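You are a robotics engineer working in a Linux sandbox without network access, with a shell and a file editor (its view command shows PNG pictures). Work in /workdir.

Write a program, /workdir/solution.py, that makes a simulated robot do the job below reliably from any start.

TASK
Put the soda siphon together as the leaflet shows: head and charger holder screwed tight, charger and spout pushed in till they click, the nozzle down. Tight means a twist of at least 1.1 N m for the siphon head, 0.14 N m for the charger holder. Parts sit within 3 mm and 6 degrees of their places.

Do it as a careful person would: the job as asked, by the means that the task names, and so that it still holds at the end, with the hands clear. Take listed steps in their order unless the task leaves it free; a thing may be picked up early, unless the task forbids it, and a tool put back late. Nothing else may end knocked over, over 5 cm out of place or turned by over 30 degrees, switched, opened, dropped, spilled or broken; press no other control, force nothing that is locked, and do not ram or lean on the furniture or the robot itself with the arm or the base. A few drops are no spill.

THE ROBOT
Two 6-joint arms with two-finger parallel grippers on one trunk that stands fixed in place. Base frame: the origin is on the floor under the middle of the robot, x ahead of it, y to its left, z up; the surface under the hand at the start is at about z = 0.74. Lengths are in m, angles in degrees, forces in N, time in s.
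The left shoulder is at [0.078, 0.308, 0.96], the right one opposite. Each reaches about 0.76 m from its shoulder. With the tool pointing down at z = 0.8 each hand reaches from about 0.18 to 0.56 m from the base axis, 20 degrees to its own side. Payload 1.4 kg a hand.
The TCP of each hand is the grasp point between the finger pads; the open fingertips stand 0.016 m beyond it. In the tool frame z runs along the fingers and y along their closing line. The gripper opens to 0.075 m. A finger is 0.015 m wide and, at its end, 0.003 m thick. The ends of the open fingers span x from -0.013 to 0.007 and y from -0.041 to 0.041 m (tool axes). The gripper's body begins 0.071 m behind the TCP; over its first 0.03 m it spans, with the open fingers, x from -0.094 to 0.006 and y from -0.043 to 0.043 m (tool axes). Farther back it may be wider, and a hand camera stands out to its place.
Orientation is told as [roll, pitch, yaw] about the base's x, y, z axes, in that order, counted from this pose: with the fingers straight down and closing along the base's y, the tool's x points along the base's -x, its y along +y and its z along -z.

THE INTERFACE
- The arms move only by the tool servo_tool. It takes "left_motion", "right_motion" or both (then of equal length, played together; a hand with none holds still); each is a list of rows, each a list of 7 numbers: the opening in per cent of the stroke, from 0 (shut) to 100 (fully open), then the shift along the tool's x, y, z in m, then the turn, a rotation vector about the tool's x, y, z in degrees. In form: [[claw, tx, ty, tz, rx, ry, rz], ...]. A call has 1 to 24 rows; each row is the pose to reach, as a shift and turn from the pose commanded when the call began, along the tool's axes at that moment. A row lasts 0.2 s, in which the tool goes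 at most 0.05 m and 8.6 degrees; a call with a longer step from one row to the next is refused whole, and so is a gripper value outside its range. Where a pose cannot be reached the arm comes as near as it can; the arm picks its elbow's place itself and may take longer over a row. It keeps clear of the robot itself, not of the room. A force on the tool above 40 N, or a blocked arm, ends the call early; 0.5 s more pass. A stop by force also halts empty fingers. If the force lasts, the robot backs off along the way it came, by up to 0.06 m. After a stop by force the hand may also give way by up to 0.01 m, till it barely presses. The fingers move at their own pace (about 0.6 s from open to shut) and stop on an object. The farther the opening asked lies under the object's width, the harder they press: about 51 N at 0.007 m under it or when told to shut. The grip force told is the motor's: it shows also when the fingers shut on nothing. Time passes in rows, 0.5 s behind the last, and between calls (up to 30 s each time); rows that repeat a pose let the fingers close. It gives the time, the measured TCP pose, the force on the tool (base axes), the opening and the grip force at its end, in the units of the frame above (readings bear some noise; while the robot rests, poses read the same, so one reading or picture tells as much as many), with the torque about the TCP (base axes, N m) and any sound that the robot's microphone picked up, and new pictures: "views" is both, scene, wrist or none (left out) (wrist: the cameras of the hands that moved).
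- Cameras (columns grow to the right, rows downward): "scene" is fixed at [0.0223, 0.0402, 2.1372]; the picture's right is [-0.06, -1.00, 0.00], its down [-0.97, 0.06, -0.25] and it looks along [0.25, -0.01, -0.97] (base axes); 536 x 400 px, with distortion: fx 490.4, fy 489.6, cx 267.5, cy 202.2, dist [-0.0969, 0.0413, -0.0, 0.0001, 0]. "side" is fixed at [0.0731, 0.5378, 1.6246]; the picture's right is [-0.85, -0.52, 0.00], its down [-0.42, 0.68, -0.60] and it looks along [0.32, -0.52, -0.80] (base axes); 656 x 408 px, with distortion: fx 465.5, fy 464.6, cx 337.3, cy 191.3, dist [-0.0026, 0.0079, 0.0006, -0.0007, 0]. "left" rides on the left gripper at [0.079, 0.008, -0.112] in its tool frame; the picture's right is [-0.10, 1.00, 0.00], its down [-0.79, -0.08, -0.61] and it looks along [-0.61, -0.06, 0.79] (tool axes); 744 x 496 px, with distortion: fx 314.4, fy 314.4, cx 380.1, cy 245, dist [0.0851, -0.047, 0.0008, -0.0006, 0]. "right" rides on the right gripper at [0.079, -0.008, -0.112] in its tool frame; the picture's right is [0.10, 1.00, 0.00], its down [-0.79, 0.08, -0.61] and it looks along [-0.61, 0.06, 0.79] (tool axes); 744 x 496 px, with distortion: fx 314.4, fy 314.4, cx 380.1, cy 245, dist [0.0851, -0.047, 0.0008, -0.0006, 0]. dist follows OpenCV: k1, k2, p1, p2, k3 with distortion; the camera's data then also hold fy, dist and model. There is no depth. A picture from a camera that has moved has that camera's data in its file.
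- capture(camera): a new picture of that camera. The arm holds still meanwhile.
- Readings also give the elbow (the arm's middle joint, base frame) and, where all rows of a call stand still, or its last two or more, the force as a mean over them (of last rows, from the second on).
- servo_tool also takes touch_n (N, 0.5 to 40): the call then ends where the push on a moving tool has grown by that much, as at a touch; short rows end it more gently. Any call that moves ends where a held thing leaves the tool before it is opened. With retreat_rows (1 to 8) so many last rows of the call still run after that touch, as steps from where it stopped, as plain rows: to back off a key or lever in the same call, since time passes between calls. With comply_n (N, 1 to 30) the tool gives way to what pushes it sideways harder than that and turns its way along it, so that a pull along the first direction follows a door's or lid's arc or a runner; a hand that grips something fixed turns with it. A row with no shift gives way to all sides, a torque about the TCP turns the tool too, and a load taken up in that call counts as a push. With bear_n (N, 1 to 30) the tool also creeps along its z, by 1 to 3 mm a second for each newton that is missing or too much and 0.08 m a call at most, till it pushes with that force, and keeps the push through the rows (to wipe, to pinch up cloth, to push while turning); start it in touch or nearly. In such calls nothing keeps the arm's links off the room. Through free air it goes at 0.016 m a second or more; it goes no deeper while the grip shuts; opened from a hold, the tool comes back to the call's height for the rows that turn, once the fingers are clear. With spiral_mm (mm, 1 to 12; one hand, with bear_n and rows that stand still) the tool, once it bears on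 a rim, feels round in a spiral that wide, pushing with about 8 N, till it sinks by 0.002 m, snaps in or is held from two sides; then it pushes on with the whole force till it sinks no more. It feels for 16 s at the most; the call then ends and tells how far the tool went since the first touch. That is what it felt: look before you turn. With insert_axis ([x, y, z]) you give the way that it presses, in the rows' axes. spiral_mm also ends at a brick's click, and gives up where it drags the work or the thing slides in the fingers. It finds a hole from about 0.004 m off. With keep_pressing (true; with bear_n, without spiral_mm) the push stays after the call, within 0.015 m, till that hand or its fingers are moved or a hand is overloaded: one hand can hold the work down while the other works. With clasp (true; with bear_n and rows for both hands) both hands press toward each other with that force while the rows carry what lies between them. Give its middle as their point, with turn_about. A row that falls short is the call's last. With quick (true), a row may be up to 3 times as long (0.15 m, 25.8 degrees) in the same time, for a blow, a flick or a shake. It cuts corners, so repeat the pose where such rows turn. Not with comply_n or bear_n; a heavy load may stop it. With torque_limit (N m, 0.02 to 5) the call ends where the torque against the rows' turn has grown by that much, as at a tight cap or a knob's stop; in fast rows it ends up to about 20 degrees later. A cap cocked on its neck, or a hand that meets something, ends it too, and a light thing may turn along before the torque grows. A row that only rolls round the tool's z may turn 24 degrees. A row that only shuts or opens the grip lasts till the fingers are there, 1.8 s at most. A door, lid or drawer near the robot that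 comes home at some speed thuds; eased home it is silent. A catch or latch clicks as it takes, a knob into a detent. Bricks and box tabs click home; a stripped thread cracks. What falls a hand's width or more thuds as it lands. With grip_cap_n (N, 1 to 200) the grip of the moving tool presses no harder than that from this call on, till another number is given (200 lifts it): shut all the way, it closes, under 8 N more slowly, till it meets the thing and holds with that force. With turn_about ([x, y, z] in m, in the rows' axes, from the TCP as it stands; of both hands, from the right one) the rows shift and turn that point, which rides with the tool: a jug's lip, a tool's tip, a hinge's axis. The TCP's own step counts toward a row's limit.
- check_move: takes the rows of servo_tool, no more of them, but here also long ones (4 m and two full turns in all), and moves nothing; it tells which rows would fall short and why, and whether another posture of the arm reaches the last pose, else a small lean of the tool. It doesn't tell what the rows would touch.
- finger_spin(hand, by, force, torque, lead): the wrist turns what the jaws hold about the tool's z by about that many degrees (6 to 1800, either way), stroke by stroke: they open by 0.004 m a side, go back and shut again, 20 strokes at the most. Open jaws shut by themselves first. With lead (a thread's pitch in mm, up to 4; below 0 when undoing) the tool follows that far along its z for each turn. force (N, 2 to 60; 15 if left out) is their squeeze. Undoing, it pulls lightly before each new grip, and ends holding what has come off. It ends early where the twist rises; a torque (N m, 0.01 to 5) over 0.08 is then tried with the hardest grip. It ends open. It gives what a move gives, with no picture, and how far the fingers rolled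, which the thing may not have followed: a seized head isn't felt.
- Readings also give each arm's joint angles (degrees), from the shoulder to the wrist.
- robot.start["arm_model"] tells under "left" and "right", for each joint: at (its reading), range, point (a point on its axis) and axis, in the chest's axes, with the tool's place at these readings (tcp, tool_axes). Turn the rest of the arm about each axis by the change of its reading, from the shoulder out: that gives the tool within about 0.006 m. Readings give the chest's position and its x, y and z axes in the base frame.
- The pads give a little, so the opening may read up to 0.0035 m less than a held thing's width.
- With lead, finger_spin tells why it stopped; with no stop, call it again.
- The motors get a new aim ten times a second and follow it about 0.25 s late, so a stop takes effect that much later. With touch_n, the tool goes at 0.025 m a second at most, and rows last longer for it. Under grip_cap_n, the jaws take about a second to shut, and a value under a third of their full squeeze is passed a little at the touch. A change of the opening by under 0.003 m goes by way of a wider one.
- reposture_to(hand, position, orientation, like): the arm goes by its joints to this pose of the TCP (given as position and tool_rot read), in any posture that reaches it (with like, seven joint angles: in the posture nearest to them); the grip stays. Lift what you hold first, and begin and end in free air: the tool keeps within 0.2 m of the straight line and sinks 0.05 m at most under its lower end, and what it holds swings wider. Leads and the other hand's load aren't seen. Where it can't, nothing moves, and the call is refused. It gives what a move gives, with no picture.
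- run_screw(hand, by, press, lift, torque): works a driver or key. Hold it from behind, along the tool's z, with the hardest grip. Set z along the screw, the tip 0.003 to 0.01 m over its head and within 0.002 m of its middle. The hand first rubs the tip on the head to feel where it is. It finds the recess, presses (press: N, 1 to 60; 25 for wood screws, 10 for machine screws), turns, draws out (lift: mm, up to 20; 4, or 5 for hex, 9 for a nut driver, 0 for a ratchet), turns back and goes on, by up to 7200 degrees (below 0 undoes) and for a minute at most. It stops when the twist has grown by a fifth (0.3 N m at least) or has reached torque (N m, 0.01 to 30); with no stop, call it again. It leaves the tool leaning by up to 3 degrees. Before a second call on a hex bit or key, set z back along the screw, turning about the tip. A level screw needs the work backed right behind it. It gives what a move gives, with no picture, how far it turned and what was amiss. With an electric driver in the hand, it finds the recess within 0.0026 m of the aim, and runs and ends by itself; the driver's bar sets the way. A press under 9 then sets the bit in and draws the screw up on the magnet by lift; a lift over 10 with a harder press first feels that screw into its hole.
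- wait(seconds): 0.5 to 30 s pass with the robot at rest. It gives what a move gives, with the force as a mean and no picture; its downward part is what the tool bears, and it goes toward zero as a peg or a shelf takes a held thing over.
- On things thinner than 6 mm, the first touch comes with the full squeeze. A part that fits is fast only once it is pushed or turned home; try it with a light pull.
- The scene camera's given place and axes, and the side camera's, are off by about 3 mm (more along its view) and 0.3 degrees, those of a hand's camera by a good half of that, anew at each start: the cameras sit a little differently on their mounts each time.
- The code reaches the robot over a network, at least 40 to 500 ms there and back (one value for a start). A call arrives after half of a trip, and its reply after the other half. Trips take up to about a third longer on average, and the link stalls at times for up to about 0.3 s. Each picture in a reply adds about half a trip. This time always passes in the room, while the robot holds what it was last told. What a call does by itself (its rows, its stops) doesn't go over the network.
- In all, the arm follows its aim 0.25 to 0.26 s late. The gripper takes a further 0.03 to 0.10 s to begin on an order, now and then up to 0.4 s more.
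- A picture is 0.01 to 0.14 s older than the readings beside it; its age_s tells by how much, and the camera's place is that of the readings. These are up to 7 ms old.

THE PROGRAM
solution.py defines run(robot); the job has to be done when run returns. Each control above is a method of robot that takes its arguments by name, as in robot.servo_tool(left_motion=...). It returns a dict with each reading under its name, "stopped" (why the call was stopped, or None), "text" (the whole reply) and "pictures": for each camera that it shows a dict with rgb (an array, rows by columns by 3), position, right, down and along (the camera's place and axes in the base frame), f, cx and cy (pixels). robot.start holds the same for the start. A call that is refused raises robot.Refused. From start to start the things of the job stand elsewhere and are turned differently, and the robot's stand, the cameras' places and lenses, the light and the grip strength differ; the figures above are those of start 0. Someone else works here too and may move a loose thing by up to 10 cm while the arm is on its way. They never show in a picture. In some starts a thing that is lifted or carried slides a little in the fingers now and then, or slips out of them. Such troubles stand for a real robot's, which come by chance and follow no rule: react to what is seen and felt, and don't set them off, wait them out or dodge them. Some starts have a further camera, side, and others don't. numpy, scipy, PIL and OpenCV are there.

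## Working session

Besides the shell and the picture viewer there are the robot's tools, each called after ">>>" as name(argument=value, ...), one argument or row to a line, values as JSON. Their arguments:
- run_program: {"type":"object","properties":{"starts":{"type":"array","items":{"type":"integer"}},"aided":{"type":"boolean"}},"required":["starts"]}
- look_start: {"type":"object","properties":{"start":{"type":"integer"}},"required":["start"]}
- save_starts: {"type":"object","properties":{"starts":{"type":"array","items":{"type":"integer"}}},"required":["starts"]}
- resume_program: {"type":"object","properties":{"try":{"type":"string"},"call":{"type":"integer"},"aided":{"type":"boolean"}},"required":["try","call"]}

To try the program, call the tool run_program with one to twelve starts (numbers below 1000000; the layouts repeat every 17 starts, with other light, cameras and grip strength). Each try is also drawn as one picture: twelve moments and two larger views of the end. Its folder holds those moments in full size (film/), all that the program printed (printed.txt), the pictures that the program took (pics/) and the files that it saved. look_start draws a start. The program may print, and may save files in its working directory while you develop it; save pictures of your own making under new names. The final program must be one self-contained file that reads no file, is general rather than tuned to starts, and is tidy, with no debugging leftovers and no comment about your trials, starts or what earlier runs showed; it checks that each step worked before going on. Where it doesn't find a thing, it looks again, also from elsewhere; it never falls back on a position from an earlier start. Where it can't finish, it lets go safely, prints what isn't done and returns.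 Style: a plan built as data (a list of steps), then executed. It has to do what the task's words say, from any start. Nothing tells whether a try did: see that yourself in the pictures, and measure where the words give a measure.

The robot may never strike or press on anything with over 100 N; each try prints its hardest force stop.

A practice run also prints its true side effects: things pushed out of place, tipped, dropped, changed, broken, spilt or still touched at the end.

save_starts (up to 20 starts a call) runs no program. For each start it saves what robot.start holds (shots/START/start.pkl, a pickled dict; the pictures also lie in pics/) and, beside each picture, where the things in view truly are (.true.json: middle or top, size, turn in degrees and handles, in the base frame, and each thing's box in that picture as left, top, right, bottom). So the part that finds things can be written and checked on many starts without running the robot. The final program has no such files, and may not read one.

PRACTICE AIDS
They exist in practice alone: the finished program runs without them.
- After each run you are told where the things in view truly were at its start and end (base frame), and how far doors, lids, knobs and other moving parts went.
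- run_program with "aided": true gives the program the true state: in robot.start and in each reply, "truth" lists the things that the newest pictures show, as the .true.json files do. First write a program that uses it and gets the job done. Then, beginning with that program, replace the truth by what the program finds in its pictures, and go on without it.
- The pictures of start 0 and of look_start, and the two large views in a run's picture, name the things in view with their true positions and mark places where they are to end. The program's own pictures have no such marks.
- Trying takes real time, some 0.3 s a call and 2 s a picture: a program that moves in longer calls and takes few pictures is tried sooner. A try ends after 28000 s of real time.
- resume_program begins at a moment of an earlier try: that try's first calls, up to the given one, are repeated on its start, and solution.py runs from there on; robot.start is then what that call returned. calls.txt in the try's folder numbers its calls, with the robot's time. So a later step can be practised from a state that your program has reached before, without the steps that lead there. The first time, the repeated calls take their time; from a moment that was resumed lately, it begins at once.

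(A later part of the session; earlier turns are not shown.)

```bash
cd /workdir; cat src/d_belief.py src/e_vision.py
```

```text
# ---------------------------------------------------------------- what is known of the poses

TABLE = 0.74
MOUNT = pose(np.array([79.1, -8, -112]) * MM,
             orthonormal(np.array([[0.0979, 0.9952, 0], [-0.7871, 0.0772, -0.6119], [-0.609, 0.0601, 0.7909]]).T))
MOUNTS = {"right": MOUNT, "left": np.diag([1, -1, 1, 1]) @ MOUNT @ np.diag([-1, 1, 1, 1])}
BACKLASH = np.radians([-0.13, -0.04, -0.01, 0, -0.06, -0.08])
WANDER = spread(0.8, 0.15)


class Belief:
    """One Kalman filter over the arms' errors and the poses of all things.

    Each entry has six numbers. A pose is held against its parent: the room (None), a hand or another thing.
    A hand is its arm's base, the joints with their offsets and sag, a wander that changes with the posture,
    and the tool's own offset."""

    def __init__(self, chains):
        self.chains = chains
        kinds = ("", " base", " offset", " sag", " wander", " camera")
        names = [side + kind for side in SIDES for kind in kinds] + list(SHAPES)
        self.slot = {name: slice(6 * i, 6 * i + 6) for i, name in enumerate(names)}
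        self.P = np.zeros((6 * len(names),) * 2)
        self.parent, self.local, self.hands = {}, {}, {}
        self.q = {side: chains[side].zero for side in SIDES}
        self.heading = {side: np.zeros(6) for side in SIDES}
        for side in SIDES:
            self.put(side + " base", pose(chains[side].points[0], turn(Y, -0.95)), spread(8, 0.5))
            self.put(side + " offset", np.zeros(6), spread(np.radians(0.35) / MM, 3.5))
            self.put(side + " sag", np.radians([0, 1.1, 0, 4, 9, 0]), np.diag(np.radians([0, 0.8, 0.8, 3, 5, 0]) ** 2))
            self.put(side + " wander", np.zeros(6), WANDER)
            self.put(side, pose(np.array([1.2, 0, -2]) * MM), spread(2, 0.3))
            self.put(side + " camera", MOUNTS[side], spread(1.5, 0.25), side)
        self.first_doubt = self.P.copy()

    def put(self, name, local, cov, parent=None):
        self.forget(name)
        self.parent[name], self.local[name] = parent, local
        self.P[self.slot[name], self.slot[name]] = cov

    def forget(self, name):
        self.P[self.slot[name]] = self.P[:, self.slot[name]] = 0
        self.local.pop(name, None)
        self.parent.pop(name, None)

    def things(self):
        return [name for name in SHAPES if name in self.local]

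    def root(self, name):
        """The hand that carries a thing, or else the thing that stands on the table under it."""
        while name not in SIDES and self.parent[name]:
            name = self.parent[name]
        return name

    def copy(self):
        other = copy.copy(self)
        other.P, other.parent, other.local = self.P.copy(), dict(self.parent), dict(self.local)
        other.q, other.heading, other.hands = dict(self.q), dict(self.heading), dict(self.hands)
        return other

    # -- hands

    def base(self, side):
        return self.local[side + " base"] @ pose(-self.chains[side].points[0])

    def joint_errors(self, side, q):
        offset = self.local[side + " offset"] + BACKLASH * self.heading[side]
        return offset + self.local[side + " sag"] * self.chains[side].levers(q + offset)

    def arm_at(self, side, q):
        """The true pose of the tool and the true places of the joints at these readings."""
        T, _, points = self.chains[side].frames(q + self.joint_errors(side, q))
        base = self.base(side)
        return nudged(base @ T, self.local[side + " wander"]) @ self.local[side], apply(base, points)

    def posture(self, side, goal):
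        """The readings at which the tool truly has this pose, and the room left to the arm's limits in degrees."""
        chain = self.chains[side]
        flange = nudged(goal @ inverse(self.local[side]), -self.local[side + " wander"])
        bent, spare = chain.solve(inverse(self.base(side)) @ flange)
        q = bent - self.joint_errors(side, bent - self.joint_errors(side, bent))
        room = np.degrees(np.minimum(q - chain.limits[:, 0], chain.limits[:, 1] - q).min(-1))
        return q, np.minimum(room, spare / MM - 3)

    def moved(self, side, q):
        change = q - self.q[side]
        self.heading[side] = np.where(np.abs(change) > np.radians(0.15), np.sign(change), self.heading[side])
        self.q[side] = q
        self.hands.pop(side, None)
        travel = np.degrees(norm(change * [1, 1, 1, 0.7, 0.7, 0.5]))
        keep, slot = np.exp(-travel / 80 - 0.02 * min(travel, 1)), self.slot[side + " wander"]
        self.local[side + " wander"] = self.local[side + " wander"] * keep
        self.P[slot] *= keep
        self.P[:, slot] *= keep
        self.P[slot, slot] += WANDER * (1 - keep ** 2)

    # -- poses

    def pose(self, name):
        if name is None:
            return np.eye(4)
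        if name in SIDES:
            if name not in self.hands:
                self.hands[name] = self.arm_at(name, self.q[name])[0]
            return self.hands[name]
        return self.pose(self.parent[name]) @ self.local[name]

    def linear(self, name):
        """A pose in the room, and how its twist follows from the filter's entries."""
        J = np.zeros((6, len(self.P)))
        if name is None:
            return np.eye(4), J
        if name in SIDES:
            chain, q, base = self.chains[name], self.q[name], self.local[name + " base"]
            bent = q + self.joint_errors(name, q)
            flange, by_joint = chain.jacobian(bent)
            above = nudged(self.base(name) @ flange, self.local[name + " wander"])
            J[:, self.slot[name + " base"]] = carry(origin(above) - origin(base))
            J[:, self.slot[name + " offset"]] = both(axes(base)) @ by_joint
            J[:, self.slot[name + " sag"]] = both(axes(base)) @ by_joint * chain.levers(bent)
            J[:, self.slot[name + " wander"]] = np.eye(6)
        else:
            above, J = self.linear(self.parent[name])
        T = above @ self.local[name]
        J = carry(origin(T) - origin(above)) @ J
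        J[:, self.slot[name]] += both(axes(above))
        return T, J

    def relative(self, name, frame):
        """A pose in the axes of another, and how its twist in those axes follows from the entries."""
        (T, J), (F, K) = self.linear(name), self.linear(frame)
        return inverse(F) @ T, both(axes(F).T) @ (J - carry(origin(T) - origin(F)) @ K)

    def doubt(self, name, frame, point=(0, 0, 0)):
        """The covariance of a point of a thing, in the axes of another."""
        T, J = self.relative(name, frame)
        J = (carry(rotate(axes(T), point)) @ J)[:3]
        return J @ self.P @ J.T

    def loosen(self, name, cov, point=(0, 0, 0)):
        """The thing may have moved about this point of it; cov is given in its parent's axes."""
        M = np.eye(6) if self.local[name].ndim == 1 else carry(-rotate(axes(self.local[name]), point))
        self.P[self.slot[name], self.slot[name]] += M @ cov @ M.T

    def attach(self, name, parent):
        """From now on the thing moves with this parent."""
        local, J = self.relative(name, parent)
        M = np.eye(len(self.P))
        M[self.slot[name]] = J
        self.P = M @ self.P @ M.T
        self.parent[name], self.local[name] = parent, local

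    def respin(self, name, spin):
        """Counts a round thing's axes from another side of it."""
        self.local[name], M = self.local[name] @ spin, np.eye(len(self.P))
        for child in self.things():
            if self.parent[child] == name:
                self.local[child] = inverse(spin) @ self.local[child]
                M[self.slot[child], self.slot[child]] = both(axes(spin).T)
        self.P = M @ self.P @ M.T

    def update(self, J, information, pull):
        """Takes in a measurement with the cost (J x)' information (J x) / 2 - pull' (J x)."""
        PJ = self.P @ J.T
        gain = PJ @ np.linalg.inv(np.eye(len(J)) + information @ J @ PJ)
        step = gain @ pull
        self.P = self.P - gain @ information @ PJ.T
        self.P, self.hands = (self.P + self.P.T) / 2, {}
        for name, local in self.local.items():
            own = step[self.slot[name]]
            self.local[name] = local + own if local.ndim == 1 else nudged(local, own)

    def tie(self, name, frame, point, at, rows, mm, axis=None, degrees=1.0):
        """A point of the thing lies at the given place of the frame along the frame's axes named by rows;
        axis = (direction in the thing, direction in the frame) makes these two agree as well."""
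        T, J = self.relative(name, frame)
        J = carry(rotate(axes(T), point)) @ J
        information, error = np.zeros((6, 6)), np.r_[np.asarray(at) - apply(T, point), 0, 0, 0]
        information[rows, rows] = (mm * MM) ** -2
        if axis is not None:
            now, wanted = rotate(axes(T), axis[0]), unit(axis[1])
            error[3:] = unit(cross(now, wanted)) * np.radians(degrees_between(now, wanted))
            information[3:, 3:] = (np.eye(3) - np.outer(wanted, wanted)) / np.radians(degrees) ** 2
        self.update(J, information, information @ error)


# ---------------------------------------------------------------- seeing

def ramp(x, zero, one):
    return np.clip((x - zero) / (one - zero), 0, 1)


# How well a colour suits a surface, from its brightness v and its green and blue shares g and b; the table is 1.
COLOURS = {
    "black": lambda v, g, b: ramp(v, 0.7, 0.42) * ramp(b, 0.55, 0.75) * ramp(b, 1.6, 1.3),
    "red": lambda v, g, b: ramp(g, 0.78, 0.58) * ramp(b - g, -0.16, -0.08),
    "orange": lambda v, g, b: ramp(g, 0.74, 0.62) * ramp(b - g, -0.08, -0.16) * ramp(v, 0.4, 0.7),
    "gold": lambda v, g, b: ramp(g, 0.58, 0.68) * ramp(b - g, -0.2, -0.38),
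    "wood": lambda v, g, b: ramp(g, 0.58, 0.68) * ramp(b - g, -0.07, -0.16) * ramp(b - g, -0.48, -0.36),
    "blue": lambda v, g, b: ramp(b, 1.18, 1.52),
    "paper": lambda v, g, b: ramp(v, 0.95, 1.3) * ramp(b, 0.65, 0.8) * ramp(b, 1.4, 1.2),
    "white top": lambda v, g, b: ramp(v, 0.75, 1.1) * ramp(b, 0.65, 0.8) * ramp(b, 1.4, 1.2) * ramp(
        v / (cv2.morphologyEx(v, cv2.MORPH_OPEN, np.ones((27, 27))) + 0.01), 1.04, 1.22),
    "white": lambda v, g, b: ramp(v, 0.2, 0.4) * ramp(b, 0.65, 0.8) * ramp(b, 1.4, 1.2),
}
LOOKS_LIKE = {"hand": "black", "black top": "black", "hole": "black", "gold top": "gold"}
PALETTE = [LOOKS_LIKE.get(s, s) for s in SURFACES]
NONE, HAND = SURFACES.index("none"), SURFACES.index("hand")


def sample(image, uv):
    """Bilinear samples at an array of pixels with three dimensions."""
    uv = uv.astype(np.float32)
    return cv2.remap(image, uv[..., 0], uv[..., 1], cv2.INTER_LINEAR, borderMode=cv2.BORDER_REPLICATE)


def windows(image, uv, reach):
    """The square patches around some pixels."""
    uv = np.round(uv).astype(int)
    low = uv.min(0)
    crop = cv2.warpAffine(image, np.c_[np.eye(2), reach - low], (uv.max(0) - low + 2 * reach + 1).tolist(),
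                          flags=cv2.INTER_NEAREST)
    return sliding_window_view(crop, (2 * reach + 1,) * 2)[uv[:, 1] - low[1], uv[:, 0] - low[0]]


class View:
    """A hand camera's picture, with its colours told against the table's."""

    def __init__(self, side, picture, grey):
        self.side, self.camera, self.lens = side, side + " camera", Lens(picture)
        self.image = picture["rgb"].astype(np.float32) / np.float32(grey)
        self.maps = {}

    def colour(self, name):
        if "shares" not in self.maps:
            red, green, blue = cv2.split(cv2.GaussianBlur(self.image, (0, 0), 0.7))
            self.maps["shares"] = (np.maximum(np.maximum(red, green), blue), (green + 0.05) / (red + 0.05),
                                   (blue + 0.05) / (red + 0.05))
        if name not in self.maps:
            self.maps[name] = COLOURS[name](*self.maps["shares"])
        return self.maps[name]

    def edges(self):
        """Each pixel's edge strength times the cosine and the sine of twice its direction."""
        if "edges" not in self.maps:
            tone = cv2.GaussianBlur(np.sqrt(self.image + 0.05), (0, 0), 0.8)
            gx, gy = cv2.Sobel(tone, -1, 1, 0, scale=0.125), cv2.Sobel(tone, -1, 0, 1, scale=0.125)
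            xx, yy, xy = (cv2.transform(a * b, np.ones((1, 3))) for a, b in ((gx, gx), (gy, gy), (gx, gy)))
            size = np.sqrt(xx + yy) + 1e-6
            gain = 1 / (size * (size + 0.025))
            self.maps["edges"] = ((xx - yy) * gain, 2 * xy * gain)
        return self.maps["edges"]

    def suits(self, outline, fetch):
        """How well the colours on both sides suit each point of an outline; fetch(map, points, side) reads a map."""
        result = None
        for a, b in set(zip(outline.inner, outline.outer)):
            chosen, weight = np.flatnonzero((outline.inner == a) & (outline.outer == b)), np.float32(1)
            for own, far, side in ((PALETTE[a], PALETTE[b], -1), (PALETTE[b], PALETTE[a], 1)):
                if own in COLOURS:
                    weight = weight * (0.2 + 0.8 * fetch(self.colour(own), chosen, side))
                elif own == "none" and far in COLOURS and far != "white":
                    weight = weight * (1 - 0.7 * fetch(self.colour(far), chosen, side))
            if np.ndim(weight):
                result = np.ones((len(outline.uv),) + weight.shape[1:], np.float32) if result is None else result
                result[chosen] = weight
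        return 1 if result is None else result


def scenery(belief, widths, camera, without=()):
    """All known shapes with their poses in a camera's axes."""
    back = inverse(belief.pose(camera))
    shapes = {name: SHAPES[name] for name in belief.things()}
    shapes.update({side: hand_shape(side, round(widths[side], 4)) for side in SIDES})
    return {name: (shape, back @ belief.pose(name)) for name, shape in shapes.items() if name not in without}


def cast(scene, rays):
    """Distance, surface and the number in the scene of what each ray from the camera meets first."""
    depth, surface, number = np.full(len(rays), np.inf), np.zeros(len(rays), int), np.full(len(rays), -1)
    for i, (shape, T) in enumerate(scene):
        d, s = shape.cast(T, rays)
        nearer = d < depth
        depth[nearer], surface[nearer], number[nearer] = d[nearer], s[nearer], i
    return depth, surface, number


class Outline:
    """The visible edges of a shape whose pose T is given in the camera's axes."""

    def __init__(self, shape, T, lens, others, count=150):
        self.lens, self.points, self.share = lens, np.zeros((0, 3)), 0.0
        distance = max(norm(apply(T, shape.centre)), 0.06)
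        spacing = max(2.2 * distance / lens.f[0], shape.radius / 50)
        points, tangents = shape.edges(origin(inverse(T)), spacing)
        seen, along = apply(T, points), tangents @ axes(T).T
        across = cross(unit(seen), along)
        keep = lens.inside(lens.pixels(seen), 4) & (norm(across) > 0.1)
        if not keep.any():
            return
        length = (norm(across) * spacing * lens.f[0] / norm(seen))[keep]
        points, tangents, seen, across = points[keep], tangents[keep], seen[keep], unit(across[keep])
        aside = across * 0.25 * distance / lens.f[0]
        rays = unit(np.vstack([seen - aside, seen + aside]))
        depth, surface = (a.reshape(2, -1) for a in shape.cast(T, rays))
        own = (depth.max(0) > norm(seen) - MM) & (surface[0] != surface[1])
        points, tangents, seen, across = points[own], tangents[own], seen[own], across[own]
        depth, surface = depth[:, own], surface[:, own]
        wide = aside[own] * 6
        near, behind, _ = (a.reshape(2, -1) for a in cast(others, unit(np.vstack([seen - wide, seen + wide]))))
        surface = np.where((near < depth - MM) & (surface == NONE), behind, surface)
        looks = np.array(PALETTE)[surface]
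        clear = (near.min(0) > norm(seen) - 3 * MM) & ~((looks[0] == looks[1]) & (behind == HAND).any(0))
        self.share = clear.sum() / max(len(clear), 1) * keep.mean()
        self.length = length[own] @ clear
        run = np.cumsum(length[own] * clear) / max(self.length / count, 1.5)
        chosen = np.flatnonzero(np.diff(np.floor(run), prepend=0))
        self.points, self.tangents = points[chosen], tangents[chosen]
        self.inner, self.outer = surface[:, chosen]
        self.across = across[chosen] @ axes(T)
        self.place(T)

    def place(self, T):
        """Projects the same points for another pose: pixels, normals, and pixels per twist."""
        seen = apply(T, self.points)
        self.uv = self.lens.pixels(seen)
        by_shift = np.swapaxes(self.lens.pixels(seen[:, None] + 1e-5 * np.eye(3)) - self.uv[:, None], 1, 2) / 1e-5
        tangent = unit(rotate(by_shift, self.tangents @ axes(T).T))
        normal = tangent[:, ::-1] * [-1, 1]
        self.normal = normal * np.where(dot(normal, rotate(by_shift, self.across @ axes(T).T)) < 0, -1, 1)[:, None]
        self.by_twist = np.concatenate([by_shift, -by_shift @ skew(seen - origin(T))], -1)
        self.normal_by_twist = np.einsum("ni,nij->nj", self.normal, self.by_twist)


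class Match:
    """A shape fitted to a picture. The pose is prior + root @ z, so z counts standard deviations."""

    def __init__(self, view, shape, prior, cov, others):
        self.view, self.shape, self.prior, self.others = view, shape, prior, others
        values, vectors = np.linalg.eigh(cov + spread(0.3, 0.2))
        self.root = vectors * np.sqrt(values)
        self.z, self.support, self.outline = np.zeros(6), 0.0, None

    def pose(self):
        return nudged(self.prior, self.root @ self.z)

    def draw(self):
        self.outline = Outline(self.shape, self.pose(), self.view.lens, self.others)
        return len(self.outline.points) >= 12 and self.view.lens.inside(self.outline.uv).all()

    def blur(self):
        """How many pixels the prior leaves open."""
        return np.sqrt((norm(self.outline.by_twist @ self.root) ** 2).mean(0).max())

    def scan(self, reach, bends=True):
        """Tries all shifts within reach for a few changes of size and tilt, and keeps the best."""
        line, view = self.outline, self.view
        field = line.by_twist @ self.root
        mean = field.mean(0)
        still = np.linalg.svd(mean)[2][2:].T
        _, sizes, ways = np.linalg.svd(line.normal_by_twist @ self.root @ still, full_matrices=False)
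        steps = np.minimum(2.0 * sizes[:3] / np.sqrt(len(field)) / 1.3, [5, 2, 1] if bends else 0).astype(int)
        trials = np.array(list(itertools.product(*(np.arange(-n, n + 1) * 2.2 / (n + 0.3) for n in steps))))
        trials = trials[norm(trials) < 2.9] @ ways[:3] @ still.T
        offsets = np.clip(np.round(np.einsum("nij,tj->tni", field, trials)), -25, 25).astype(int)
        slack = np.abs(offsets).max()
        angle = 2 * np.arctan2(line.normal[:, 1], line.normal[:, 0]).astype(np.float32)[:, None, None]
        cos, sin = (windows(m, line.uv, reach + slack) for m in view.edges())
        response = np.maximum(cos * np.cos(angle) + sin * np.sin(angle), 0) * view.suits(
            line, lambda m, i, side: windows(m, line.uv[i] + 2 * side * line.normal[i], reach + slack))
        response = cv2.dilate(response.reshape(-1, response.shape[2]), np.ones((3, 3))).reshape(response.shape)
        patches = sliding_window_view(response, (2 * reach + 1,) * 2, axis=(1, 2))
        shifts = np.stack(np.meshgrid(*[np.arange(-reach, reach + 1)] * 2), -1) @ np.linalg.pinv(mean).T
        best = -np.inf
        for trial, offset in zip(trials, offsets + slack):
            fit = cv2.blur(patches[np.arange(len(offset)), offset[:, 1], offset[:, 0]].mean(0), (2, 2), anchor=(0, 0))
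            score = fit - dot(self.z + trial + shifts, self.z + trial + shifts) / 150
            if score.max() > best:
                best, at = score.max(), np.unravel_index(score.argmax(), score.shape)
                z, self.support = self.z + trial + shifts[at], fit[at]
        self.z = z

    def probe(self, reach):
        """The distance along each normal to the likeliest edge, and how good that edge is."""
        line, view = self.outline, self.view
        s = np.arange(-reach - 1.25, reach + 1.3, 0.5)
        path = line.uv[:, None] + s[:, None] * line.normal[:, None]
        beside = (line.normal[:, ::-1] * [-1, 1])[:, None]
        profile = sum(sample(view.image, path + k * beside) for k in (-1, 0, 1)) / 3
        step = norm(profile[:, 3:] - profile[:, :-3])
        s, path = (s[3:] + s[:-3]) / 2, (path[:, 3:] + path[:, :-3]) / 2
        angle = 2 * np.arctan2(line.normal[:, 1], line.normal[:, 0])[:, None]
        cos, sin = (sample(m, path) for m in view.edges())
        good = np.maximum(cos * np.cos(angle) + sin * np.sin(angle), 0) * view.suits(
            line, lambda m, i, side: sample(m, path[i] + 2 * side * line.normal[i, None]))
        peak = (step[:, 1:-1] >= step[:, 2:]) & (step[:, 1:-1] > step[:, :-2])
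        score = peak * good[:, 1:-1] * np.sqrt(step[:, 1:-1]) * np.exp(-0.5 * (s[1:-1] / (0.8 * reach)) ** 2)
        rows, i = np.arange(len(score)), score.argmax(1) + 1
        a, b, c = step[rows, i - 1], step[rows, i], step[rows, i + 1]
        found = score.max(1) > 0
        return np.where(found, s[i] + 0.25 * (a - c) / np.minimum(a - 2 * b + c, -1e-6), 0), found * good[rows, i]

    def settle(self, reach):
        """One round of robust least squares on the edges near the outline."""
        self.outline.place(self.pose())
        gap, good = self.probe(reach)
        J = self.outline.normal_by_twist
        A, start = J @ self.root, self.z
        trust = good * min(self.outline.length / 6, 40) / len(gap) / max(0.5, reach / 3) ** 2
        for _ in range(5):
            miss = gap - A @ (self.z - start)
            weight = trust / (1 + (miss / (reach / 3)) ** 2)
            self.z = np.linalg.solve(A.T @ (weight[:, None] * A) + np.eye(6), A.T @ (weight * (gap + A @ start)))
        self.support = float(np.mean(good * ramp(np.abs(gap - A @ (self.z - start)), 1.6, 0.6)))
        self.information, self.pull = J.T @ (weight[:, None] * J), J.T @ (weight * (gap + A @ start))

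    def find(self, guess=None, reach=70):
        """Looks near the guess, or as far around the prior as that leaves open. False if the shape is out of view."""
        if guess is not None:
            self.z = np.linalg.solve(self.root, twist_to(self.prior, guess))
        if not self.draw():
            return False
        if self.blur() > 1.2:
            self.scan(int(min(3.5 * self.blur() + 2, reach)))
        return True

    def polish(self):
        for reaches in ((4, 3), (2, 1.5, 1.5)):
            if not self.draw():
                self.support = 0.0
                return
            for reach in reaches:
                self.settle(reach)

    def evidence(self):
        """The fit as information, no surer than shapes and lenses allow."""
        T = self.pose()
        middle = apply(T, self.outline.points.mean(0))
        floor = spread(0.12 + 0.7 * norm(middle), 0.3)
        floor[:3, :3] += np.outer(middle, middle) * 0.005 ** 2
        M = carry(origin(T) - middle)
        soften = np.linalg.inv(np.eye(6) + self.information @ M @ floor @ M.T)
        return soften @ self.information, soften @ self.pull
```

```bash
cd /workdir; cat src/f_find.py src/g_space.py
```

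```text
# ---------------------------------------------------------------- finding the things

BENCH = ((0.13, 0.64), (-0.58, 0.48))
LYING = {"tube": pose((0, 0, 4 * MM), turn(Y, 86))}
# name: its colour, the middle of that colour in the thing (mm), half its width (mm), turns to try (degrees)
MARKS = {
    "bottle": ("red", (0, 0, 70), 30, [0]),
    "gasket": ("orange", (0, 0, 4), 14, [0]),
    "foot": ("black", (0, 0, 10), 40, [0]),
    "block": ("wood", (0, 0, 28), 45, range(0, 180, 20)),
    "tube": ("blue", (0, 0, 148), 11, range(0, 360, 15)),
    "sleeve": ("white top", (0, 0, 56), 17, [0]),
    "holder": ("black", (0, 0, 40), 16, [0]),
    "charger": ("gold", (0, 0, 38), 10, [0]),
    "head": ("gold", (52, 0, 50), 9, range(0, 360, 20)),
    "spout": ("black", (-18, 0, 0), 10, range(0, 360, 20)),
}
ENOUGH = {"bottle": 0.4, "gasket": 0.4, "foot": 0.35, "block": 0.35, "tube": 0.3, "sleeve": 0.35, "holder": 0.4,
          "charger": 0.35, "head": 0.3, "spout": 0.3, "left": 0.3, "right": 0.3}


def resting_poses(name):
    """The ways a thing may rest, as poses over the point (0, 0) of the table, with how far each may be off."""
    turns = MARKS[name][3]
    free = np.ptp(turns) / len(turns)
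    if name == "tube":
        ways = [(LYING[name], spread((60, 60, 0.7), (0.5, 0.5, free))),
                (pose((0, 0, 8 * MM), turn(Y, 21)), spread((60, 60, 5), (6, 6, 6)))]
    elif name == "spout":
        ways = [(pose((0, 0, 47.4 * MM)), spread((60, 60, 1.5), (3, 2, free)))]
    else:
        ways = [(np.eye(4), spread((60, 60, 0.1), (0.1, 0.1, free)))]
    return [(pose((0, 0, TABLE), turn(Z, yaw)) @ T, cov) for T, cov in ways for yaw in turns]


def patches_of(view, camera, scene, colour, height, size, count):
    """Places at this height over the table where the picture shows an unexplained patch of a colour."""
    cell = 3 * MM
    grid = np.stack(np.meshgrid(*(np.arange(*span, cell) for span in BENCH), [height]), -1)[:, :, 0]
    seen = apply(inverse(camera), grid)
    uv = view.lens.pixels(seen)
    level = sample(view.colour(colour), uv) * view.lens.inside(uv)
    lit = level > 0.1
    depth, surface, _ = cast(scene, unit(seen[lit]))
    level[lit] *= (depth > norm(seen[lit]) - 15 * MM) & (np.array(PALETTE)[surface] != colour)
    scale = size * MM / cell
    level = cv2.morphologyEx(level, cv2.MORPH_CLOSE, np.ones((2 * int(min(scale, 5)) + 1,) * 2))
    blob = cv2.GaussianBlur(level, (0, 0), 0.6 * scale) - 0.9 * cv2.GaussianBlur(level, (0, 0), 1.8 * scale)
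    peaks = (blob >= cv2.dilate(blob, np.ones((2 * int(scale) + 1,) * 2))) & (blob > 0.1)
    return grid[peaks][np.argsort(-blob[peaks])[:count]]


class Eyes:
    """Keeps the belief in step with the hand cameras' pictures."""

    def __init__(self, belief, widths, grey):
        self.belief, self.widths, self.grey = belief, widths, grey

    def view(self, side, picture):
        return View(side, picture, self.grey[side])

    def learn_grey(self, side, shots):
        """The table's colour in this camera: the middle of the brighter half of the table's middle."""
        grid = np.stack(np.meshgrid(np.linspace(0.2, 0.46, 40), np.linspace(-0.3, 0.2, 60), [TABLE]), -1).reshape(-1, 3)
        colours = []
        for camera, picture in shots:
            lens = Lens(picture)
            uv = lens.pixels(apply(inverse(camera), grid))
            u, v = uv[lens.inside(uv) & (uv[:, 1] < 200)].astype(int).T
            colours.append(picture["rgb"][v, u])
        colours = np.vstack(colours).astype(float) + 1
        shade = colours / colours.mean(1, keepdims=True)
        self.grey[side] = np.median(shade, 0) * np.percentile(colours.mean(1), 60)

    def match(self, view, name, belief=None):
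        belief = belief or self.belief
        scene = scenery(belief, self.widths, view.camera)
        shape, _ = scene.pop(name)
        prior, J = belief.relative(name, view.camera)
        match = Match(view, shape, prior, J @ belief.P @ J.T, list(scene.values()))
        match.name, match.J = name, J
        return match

    def accept(self, match):
        self.belief.update(match.J, *match.evidence())

    def track(self, view, name):
        """Refines a known thing. True if it is seen, False if it should show but does not, else None."""
        match = self.match(view, name)
        if not match.find() or match.outline.share < 0.25:
            return None
        plain = match.outline.share > 0.6 and match.blur() < 20
        match.polish()
        self.note(view, match)
        if match.support > 0.85 * ENOUGH[name] and match.outline.share > 0.2 and norm(match.z) < 5.5:
            self.accept(match)
            return True
        return False if plain and (match.support < 0.6 * ENOUGH[name] or norm(match.z) > 5.5) else None

    def note(self, view, match):
        pass

    def candidates(self, view, name, near=None):
        """The best fit for each likely place of a thing that rests on the table, best first."""
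        colour, mark, size, _ = MARKS[name]
        belief = self.belief.copy()
        belief.forget(name)
        camera, scene = belief.pose(view.camera), list(scenery(belief, self.widths, view.camera).values())
        found = []
        for height, ways in itertools.groupby(resting_poses(name), lambda w: round(apply(w[0], np.array(mark) * MM)[2], 3)):
            ways = list(ways)
            for place in patches_of(view, camera, scene, colour, height, size, 3):
                if near is not None and norm((place - near)[:2]) > 0.17:
                    continue
                trials = []
                for T, cov in ways:
                    belief.put(name, shifted(T, place - apply(T, np.array(mark) * MM)), cov)
                    match = self.match(view, name, belief)
                    match.start = belief.local[name], cov
                    if match.draw() and match.outline.share > 0.45:
                        reach = int(4 + (0.5 * size + 3) * MM * view.lens.f[0] / norm(place - origin(camera)))
                        match.scan(reach, bends=len(ways) == 1)
                        trials.append(match)
                trials = sorted(trials, key=lambda m: -m.support)[:3]
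                for match in trials:
                    if match.draw():
                        match.scan(5)
                    match.polish()
                trials = [m for m in trials if m.support > 0 and m.outline.share > 0.45]
                found += sorted(trials, key=lambda m: -m.support)[:1]
        return sorted(found, key=lambda m: -m.support)

    def adopt(self, match):
        self.belief.put(match.name, *match.start)
        self.accept(match)

    def track_all(self, view, names=None):
        """Refines the known things, the surest to be told first; returns what was told of each."""
        return {name: self.track(view, name) for name in MARKS
                if name in self.belief.local and (names is None or name in names)}

    def track_fingers(self, view):
        """The fingers show where the camera sits on its hand."""
        return self.track(view, view.side)


class Shot:
    """A picture with the postures that it was taken in."""

    def __init__(self, eyes, side, picture):
        self.side, self.picture = side, picture
        self.q, self.heading = dict(eyes.belief.q), dict(eyes.belief.heading)

    def recall(self, eyes):
        for side in SIDES:
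            eyes.belief.moved(side, self.q[side])
        eyes.belief.heading = dict(self.heading)
        return eyes.view(self.side, self.picture)


def find_leaflet(eyes, shots):
    """Tries all places of the leaning sheet for a border that is white inside and not outside."""
    share, zero = np.linspace(0.02, 0.98, 30), np.zeros(30)
    border = [(np.c_[zero + out, (share - 0.5) * 420], 1) for out in (5, 295)]
    border += [(np.c_[share * 300, zero + y], 1) for y in (-205, 205)]
    border += [(np.c_[zero + out, (share - 0.5) * 420], -1) for out in (-8, 308)]
    border += [(np.c_[share * 300, zero + y], -1) for y in (-218, 218)]
    up, across = np.vstack([b[0] for b in border]).T
    points, signs = np.c_[up * 0.543, across, up * 0.84] * MM, np.repeat([b[1] for b in border], 30)
    x, y, yaw = (a.ravel() for a in np.meshgrid(np.arange(0.46, 0.66, 0.007), np.arange(-0.22, 0.22, 0.008), [-3, 0, 3]))
    poses, score = pose(np.c_[x, y, 0 * x + TABLE], turn(Z, yaw)), 0
    for shot in shots:
        view = shot.recall(eyes)
        uv = view.lens.pixels(apply(inverse(eyes.belief.pose(view.camera)) @ poses, points))
        white = cv2.GaussianBlur(view.colour("paper"), (0, 0), 1.5)
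        score = score + (sample(white, uv) * view.lens.inside(uv)) @ signs
    eyes.belief.put("leaflet", poses[score.argmax()], spread(0, 0))


def find_in_shots(eyes, shots, name):
    """Adopts the place of a thing that most of the pictures agree on."""
    best = None
    for shot in shots:
        for match in eyes.candidates(shot.recall(eyes), name)[:1]:
            if match.support < ENOUGH[name]:
                continue
            trial = Eyes(eyes.belief.copy(), eyes.widths, eyes.grey)
            trial.adopt(match)
            votes = [trial.track(other.recall(trial), name) for other in shots if other is not shot]
            merit = match.support - ENOUGH[name] + 0.1 * votes.count(True) - 0.15 * votes.count(False)
            if merit > (best[0] if best else 0):
                best = merit, trial.belief
        if best and best[0] > 0.3:
            break
    if best:
        vars(eyes.belief).update(vars(best[1]))
    return bool(best)


def read_survey(eyes, shots):
    """Finds the things, and the arms' errors with them, from pictures of the whole table."""
    belief, now = eyes.belief, Shot(eyes, None, None)
    for side in SIDES:
        eyes.learn_grey(side, [(belief.arm_at(side, s.q[side])[0] @ MOUNTS[side], s.picture)
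                               for s in shots if s.side == side])
    for shot in shots:
        view = shot.recall(eyes)
        eyes.track_fingers(view)
        eyes.track_all(view)
        for name in ("bottle", "gasket", "foot", "block"):
            if name not in belief.local:
                for match in eyes.candidates(view, name)[:1]:
                    if match.support > ENOUGH[name] + 0.15 and match.outline.share > 0.7:
                        eyes.adopt(match)
    belief.P = belief.first_doubt.copy()
    for name in belief.things():
        belief.loosen(name, spread((8, 8, 0.1), (0.1, 0.1, 3)))
    for side in SIDES:
        for name in (side + " offset", side + " base"):
            belief.P[belief.slot[name], belief.slot[name]] *= 0.25
    for shot in shots:
        view = shot.recall(eyes)
        eyes.track_fingers(view)
        eyes.track_all(view)
    find_leaflet(eyes, shots)
    for name in ("bottle", "gasket", "foot", "block", "spout", "tube", "head", "charger", "holder", "sleeve"):
        if name not in belief.local:
            find_in_shots(eyes, shots, name)
    for side in SIDES:
        belief.moved(side, now.q[side])
    belief.heading = now.heading


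# ---------------------------------------------------------------- keeping clear

# Balls (x, y, z, radius) in mm that fill a finger, with y counted from its inner face, and the rest of the hand.
FINGER_BALLS = np.array([
    (-4, 1.3, 14.5, 1.6), (4, 1.3, 14.5, 1.6), (-8.5, 2, 8, 2.2), (3, 2.4, 8, 2.5), (-13.5, 2.5, 0, 2.7), (-5, 3, 0, 3),
    (2, 3.3, 0, 3.3), (-19, 3, -9, 3.2), (-9, 3.8, -9, 4), (1, 4.4, -9, 4.5), (-26, 4, -20, 4.5), (-13, 5, -20, 5.3),
    (-1, 6.5, -20, 6.5), (-36, 5, -33, 5.3), (-20, 7, -33, 7.2), (-3, 9, -33, 9), (-55, 7, -51, 7.5), (-38, 8, -48, 8.5),
    (-22, 10, -48, 10), (-5, 13, -48, 12), (-84, 13, -65, 10), (-62, 13, -63, 11), (-36, 13, -61, 12), (-6, 14, -61, 12)])
BODY_BALLS = np.array([(x, y, -67, 8) for x in (-6, -30) for y in (-24, -8, 8, 24)]
                      + [(x, y, -89, 20) for x in (-16, -44, -74) for y in (-25, 0, 25)]
                      + [(-44, 0, -118, 33), (-44, 0, -150, 35), (15, 0, -125, 13), (48, 0, -125, 13)])
HAND_BALLS = 2 * len(FINGER_BALLS) + len(BODY_BALLS) + 1
PLATE = Shape(Hull(box((-150, 162), (-440, 440), (798, 857)), "hand"))
SURROUNDINGS = Shape(*(Hull(box((-500, 300), (side * near, side * 1200), (-100, top)), "none")
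                       for side in (-1, 1) for near, top in ((465, 60), (550, 130))),
                     *(Hull(box((-20, 300), (side * 480, side * 1200), (0, 270)), "none") for side in (-1, 1)),
                     Hull(box((190, 400), (-1200, 1200), (-100, 1000)), "none"))


def hand_balls(side, width):
    finger = FINGER_BALLS + [0, width / 2 / MM, 0, 0]
    return np.vstack([finger, finger * [1, -1, 1, 1], BODY_BALLS, (87, 8 * OUTWARD[side], -122, 23)]) * MM


def robot_balls(belief, side, q, width, load=None):
    """Centres and radii of balls that fill an arm in these postures: the hand, its load, then the links."""
    T, joints = belief.arm_at(side, q)
    balls = hand_balls(side, width)
    if load is not None:
        shape, local = load
        balls = np.vstack([balls, np.c_[apply(local, shape.filling[:, :3]), shape.filling[:, 3]]])
    wrist = apply(T, WRIST)
    motor = wrist + unit(joints[..., 4, :] - wrist) * 50 * MM
    line = lambda a, b, n: [joints[..., a, :] + s * (joints[..., b, :] - joints[..., a, :]) for s in np.arange(n) / n]
    links = np.stack([wrist, motor, (motor + joints[..., 3, :]) / 2] + line(3, 2, 6) + line(2, 1, 5), -2)
    radii = np.r_[balls[:, 3], np.array([36, 38, 38, 42] + [36] * 5 + [50] + [40] * 4) * MM]
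    return np.concatenate([apply(T, balls[:, :3]), links], -2), radii


class Room:
    """The clearances of one arm, with a given opening and load, from everything else."""
    FAR = 0.05

    def __init__(self, belief, widths, side, width=None, load=None, without=()):
        self.belief, self.side, self.width = belief, side, widths[side] if width is None else width
        carried = {s: next((n for n in belief.things() if belief.parent[n] == s), None) for s in SIDES}
        loads = {s: (SHAPES[n], belief.local[n]) if n and n not in without else None for s, n in carried.items()}
        self.load = load or loads[side]
        self.shapes = {n: (SHAPES[n], belief.pose(n)) for n in belief.things()
                       if n not in without and n not in carried.values()}
        self.shapes["plate"] = PLATE, np.eye(4)
        if "leaflet" in belief.local:
            self.shapes["surroundings"] = SURROUNDINGS, pose(origin(belief.pose("leaflet")))
        other = OTHER[side]
        self.other = robot_balls(belief, other, belief.q[other], widths[other], loads[other])
        self.names = list(self.shapes) + ["table", "arm"]

    def gaps(self, q, loaded=True):
        """For each posture, the gap to each of self.names; at most FAR."""
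        centres, radii = robot_balls(self.belief, self.side, np.atleast_2d(q), self.width, self.load if loaded else None)
        gaps = [shape.gap(T, centres, radii, self.FAR).min(1) for shape, T in self.shapes.values()]
        gaps.append((centres[..., 2] - radii).min(1) - TABLE)
        theirs, sizes = self.other
        reach = (radii + self.FAR)[:, None]
        near = ((centres > (theirs.T - sizes).min(1) - reach) & (centres < (theirs.T + sizes).max(1) + reach)).all(-1)
        apart = np.full(near.shape, np.inf)
        apart[near] = (cdist(centres[near], theirs) - sizes).min(1)
        gaps.append((apart - radii).min(1))
        return np.minimum(np.transpose(gaps), self.FAR)

    def needs(self, usual, **special):
        """Gaps to keep, in mm: the usual one, or a special one from things named."""
        return np.array([special.get(name, usual + 8 * (name in ("arm", "plate"))) for name in self.names]) * MM

    def spare(self, q, needs, loaded=True):
        return (self.gaps(q, loaded) - needs).min(1)


def joint_line(a, b, degrees=2.0):
    count = int(np.degrees(norm((b - a) * [1, 1, 1, 0.6, 0.6, 0.4])) / degrees) + 1
    return a + np.arange(1, count + 1)[:, None] / count * (b - a)


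def effort(a, b):
    return np.degrees(norm((b - a) * [1, 1, 1, 0.6, 0.6, 0.4]))


def tool_turns(tilts, azimuths, rolls=(0,)):
    """Turns of the tool: leaning from straight down toward an azimuth, then rolled about the fingers."""
    tilt, azimuth, roll = (a.ravel() for a in np.meshgrid(tilts, azimuths, rolls, indexing="ij"))
    return turn(Z, azimuth) @ turn(Y, -tilt) @ DOWN @ turn(Z, roll)


def route(room, start, goal):
    """Postures that lead clear from one posture to another, or None."""
    belief, side = room.belief, room.side
    ends = belief.arm_at(side, np.array([start, goal]))[0]

    def stations(q, T):
        shifts = [Z * up for up in (0.04, 0.08, 0.13, 0.19)] + [-T[:3, 2] * back + Z * up for back in (0.05, 0.1)
                                                                for up in (0, 0.06)]
        postures, room_left = belief.posture(side, shifted(T, np.array(shifts)))
        raised = q + np.radians([(0, -12, 0, 0, 0, 0), (0, 0, -18, 0, 0, 0), (0, -20, -10, 10, 0, 0)])
        return [q, *postures[room_left > 1], *np.clip(raised, *(belief.chains[side].limits + [0.03, -0.03]).T)]

    places = np.array([(x, y * OUTWARD[side], z) for x in (0.26, 0.38) for y in (0.12, 0.25, 0.38) for z in (1.0, 1.1)])
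    hubs, room_left = belief.posture(side, pose(places[:, None], tool_turns([10, 40], [0])).reshape(-1, 4, 4))
    nodes = np.array([start, goal, *stations(start, ends[0])[1:], *stations(goal, ends[1])[1:], *hubs[room_left > 1]])
    at_ends = room.gaps(np.array([start, goal]))
    for margin in (22, 12, 5):
        full = room.needs(margin)
        needs = lambda q: np.minimum(full, np.min(at_ends[:, None] - 1.5 * MM + 0.3 * MM * np.array(
            [effort(q, start), effort(q, goal)])[..., None], 0))
        usable = (room.gaps(nodes) >= needs(nodes)).all(1)
        cost = np.where(usable & usable[:, None], effort(nodes, nodes[:, None]) + 6, 0)
        cleared = set()
        for _ in range(120):
            before = dijkstra(cost, indices=0, return_predecessors=True)[1]
            if before[1] < 0:
                break
            chain = [1]
            while chain[0]:
                chain.insert(0, before[chain[0]])
            for a, b in set(zip(chain, chain[1:])) - cleared:
                line = joint_line(nodes[a], nodes[b])
                if (room.gaps(line) < needs(line)).any():
                    cost[a, b] = cost[b, a] = 0
                    break
                cleared.add((a, b))
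            else:
                return nodes[chain[1:]]
    return None
```

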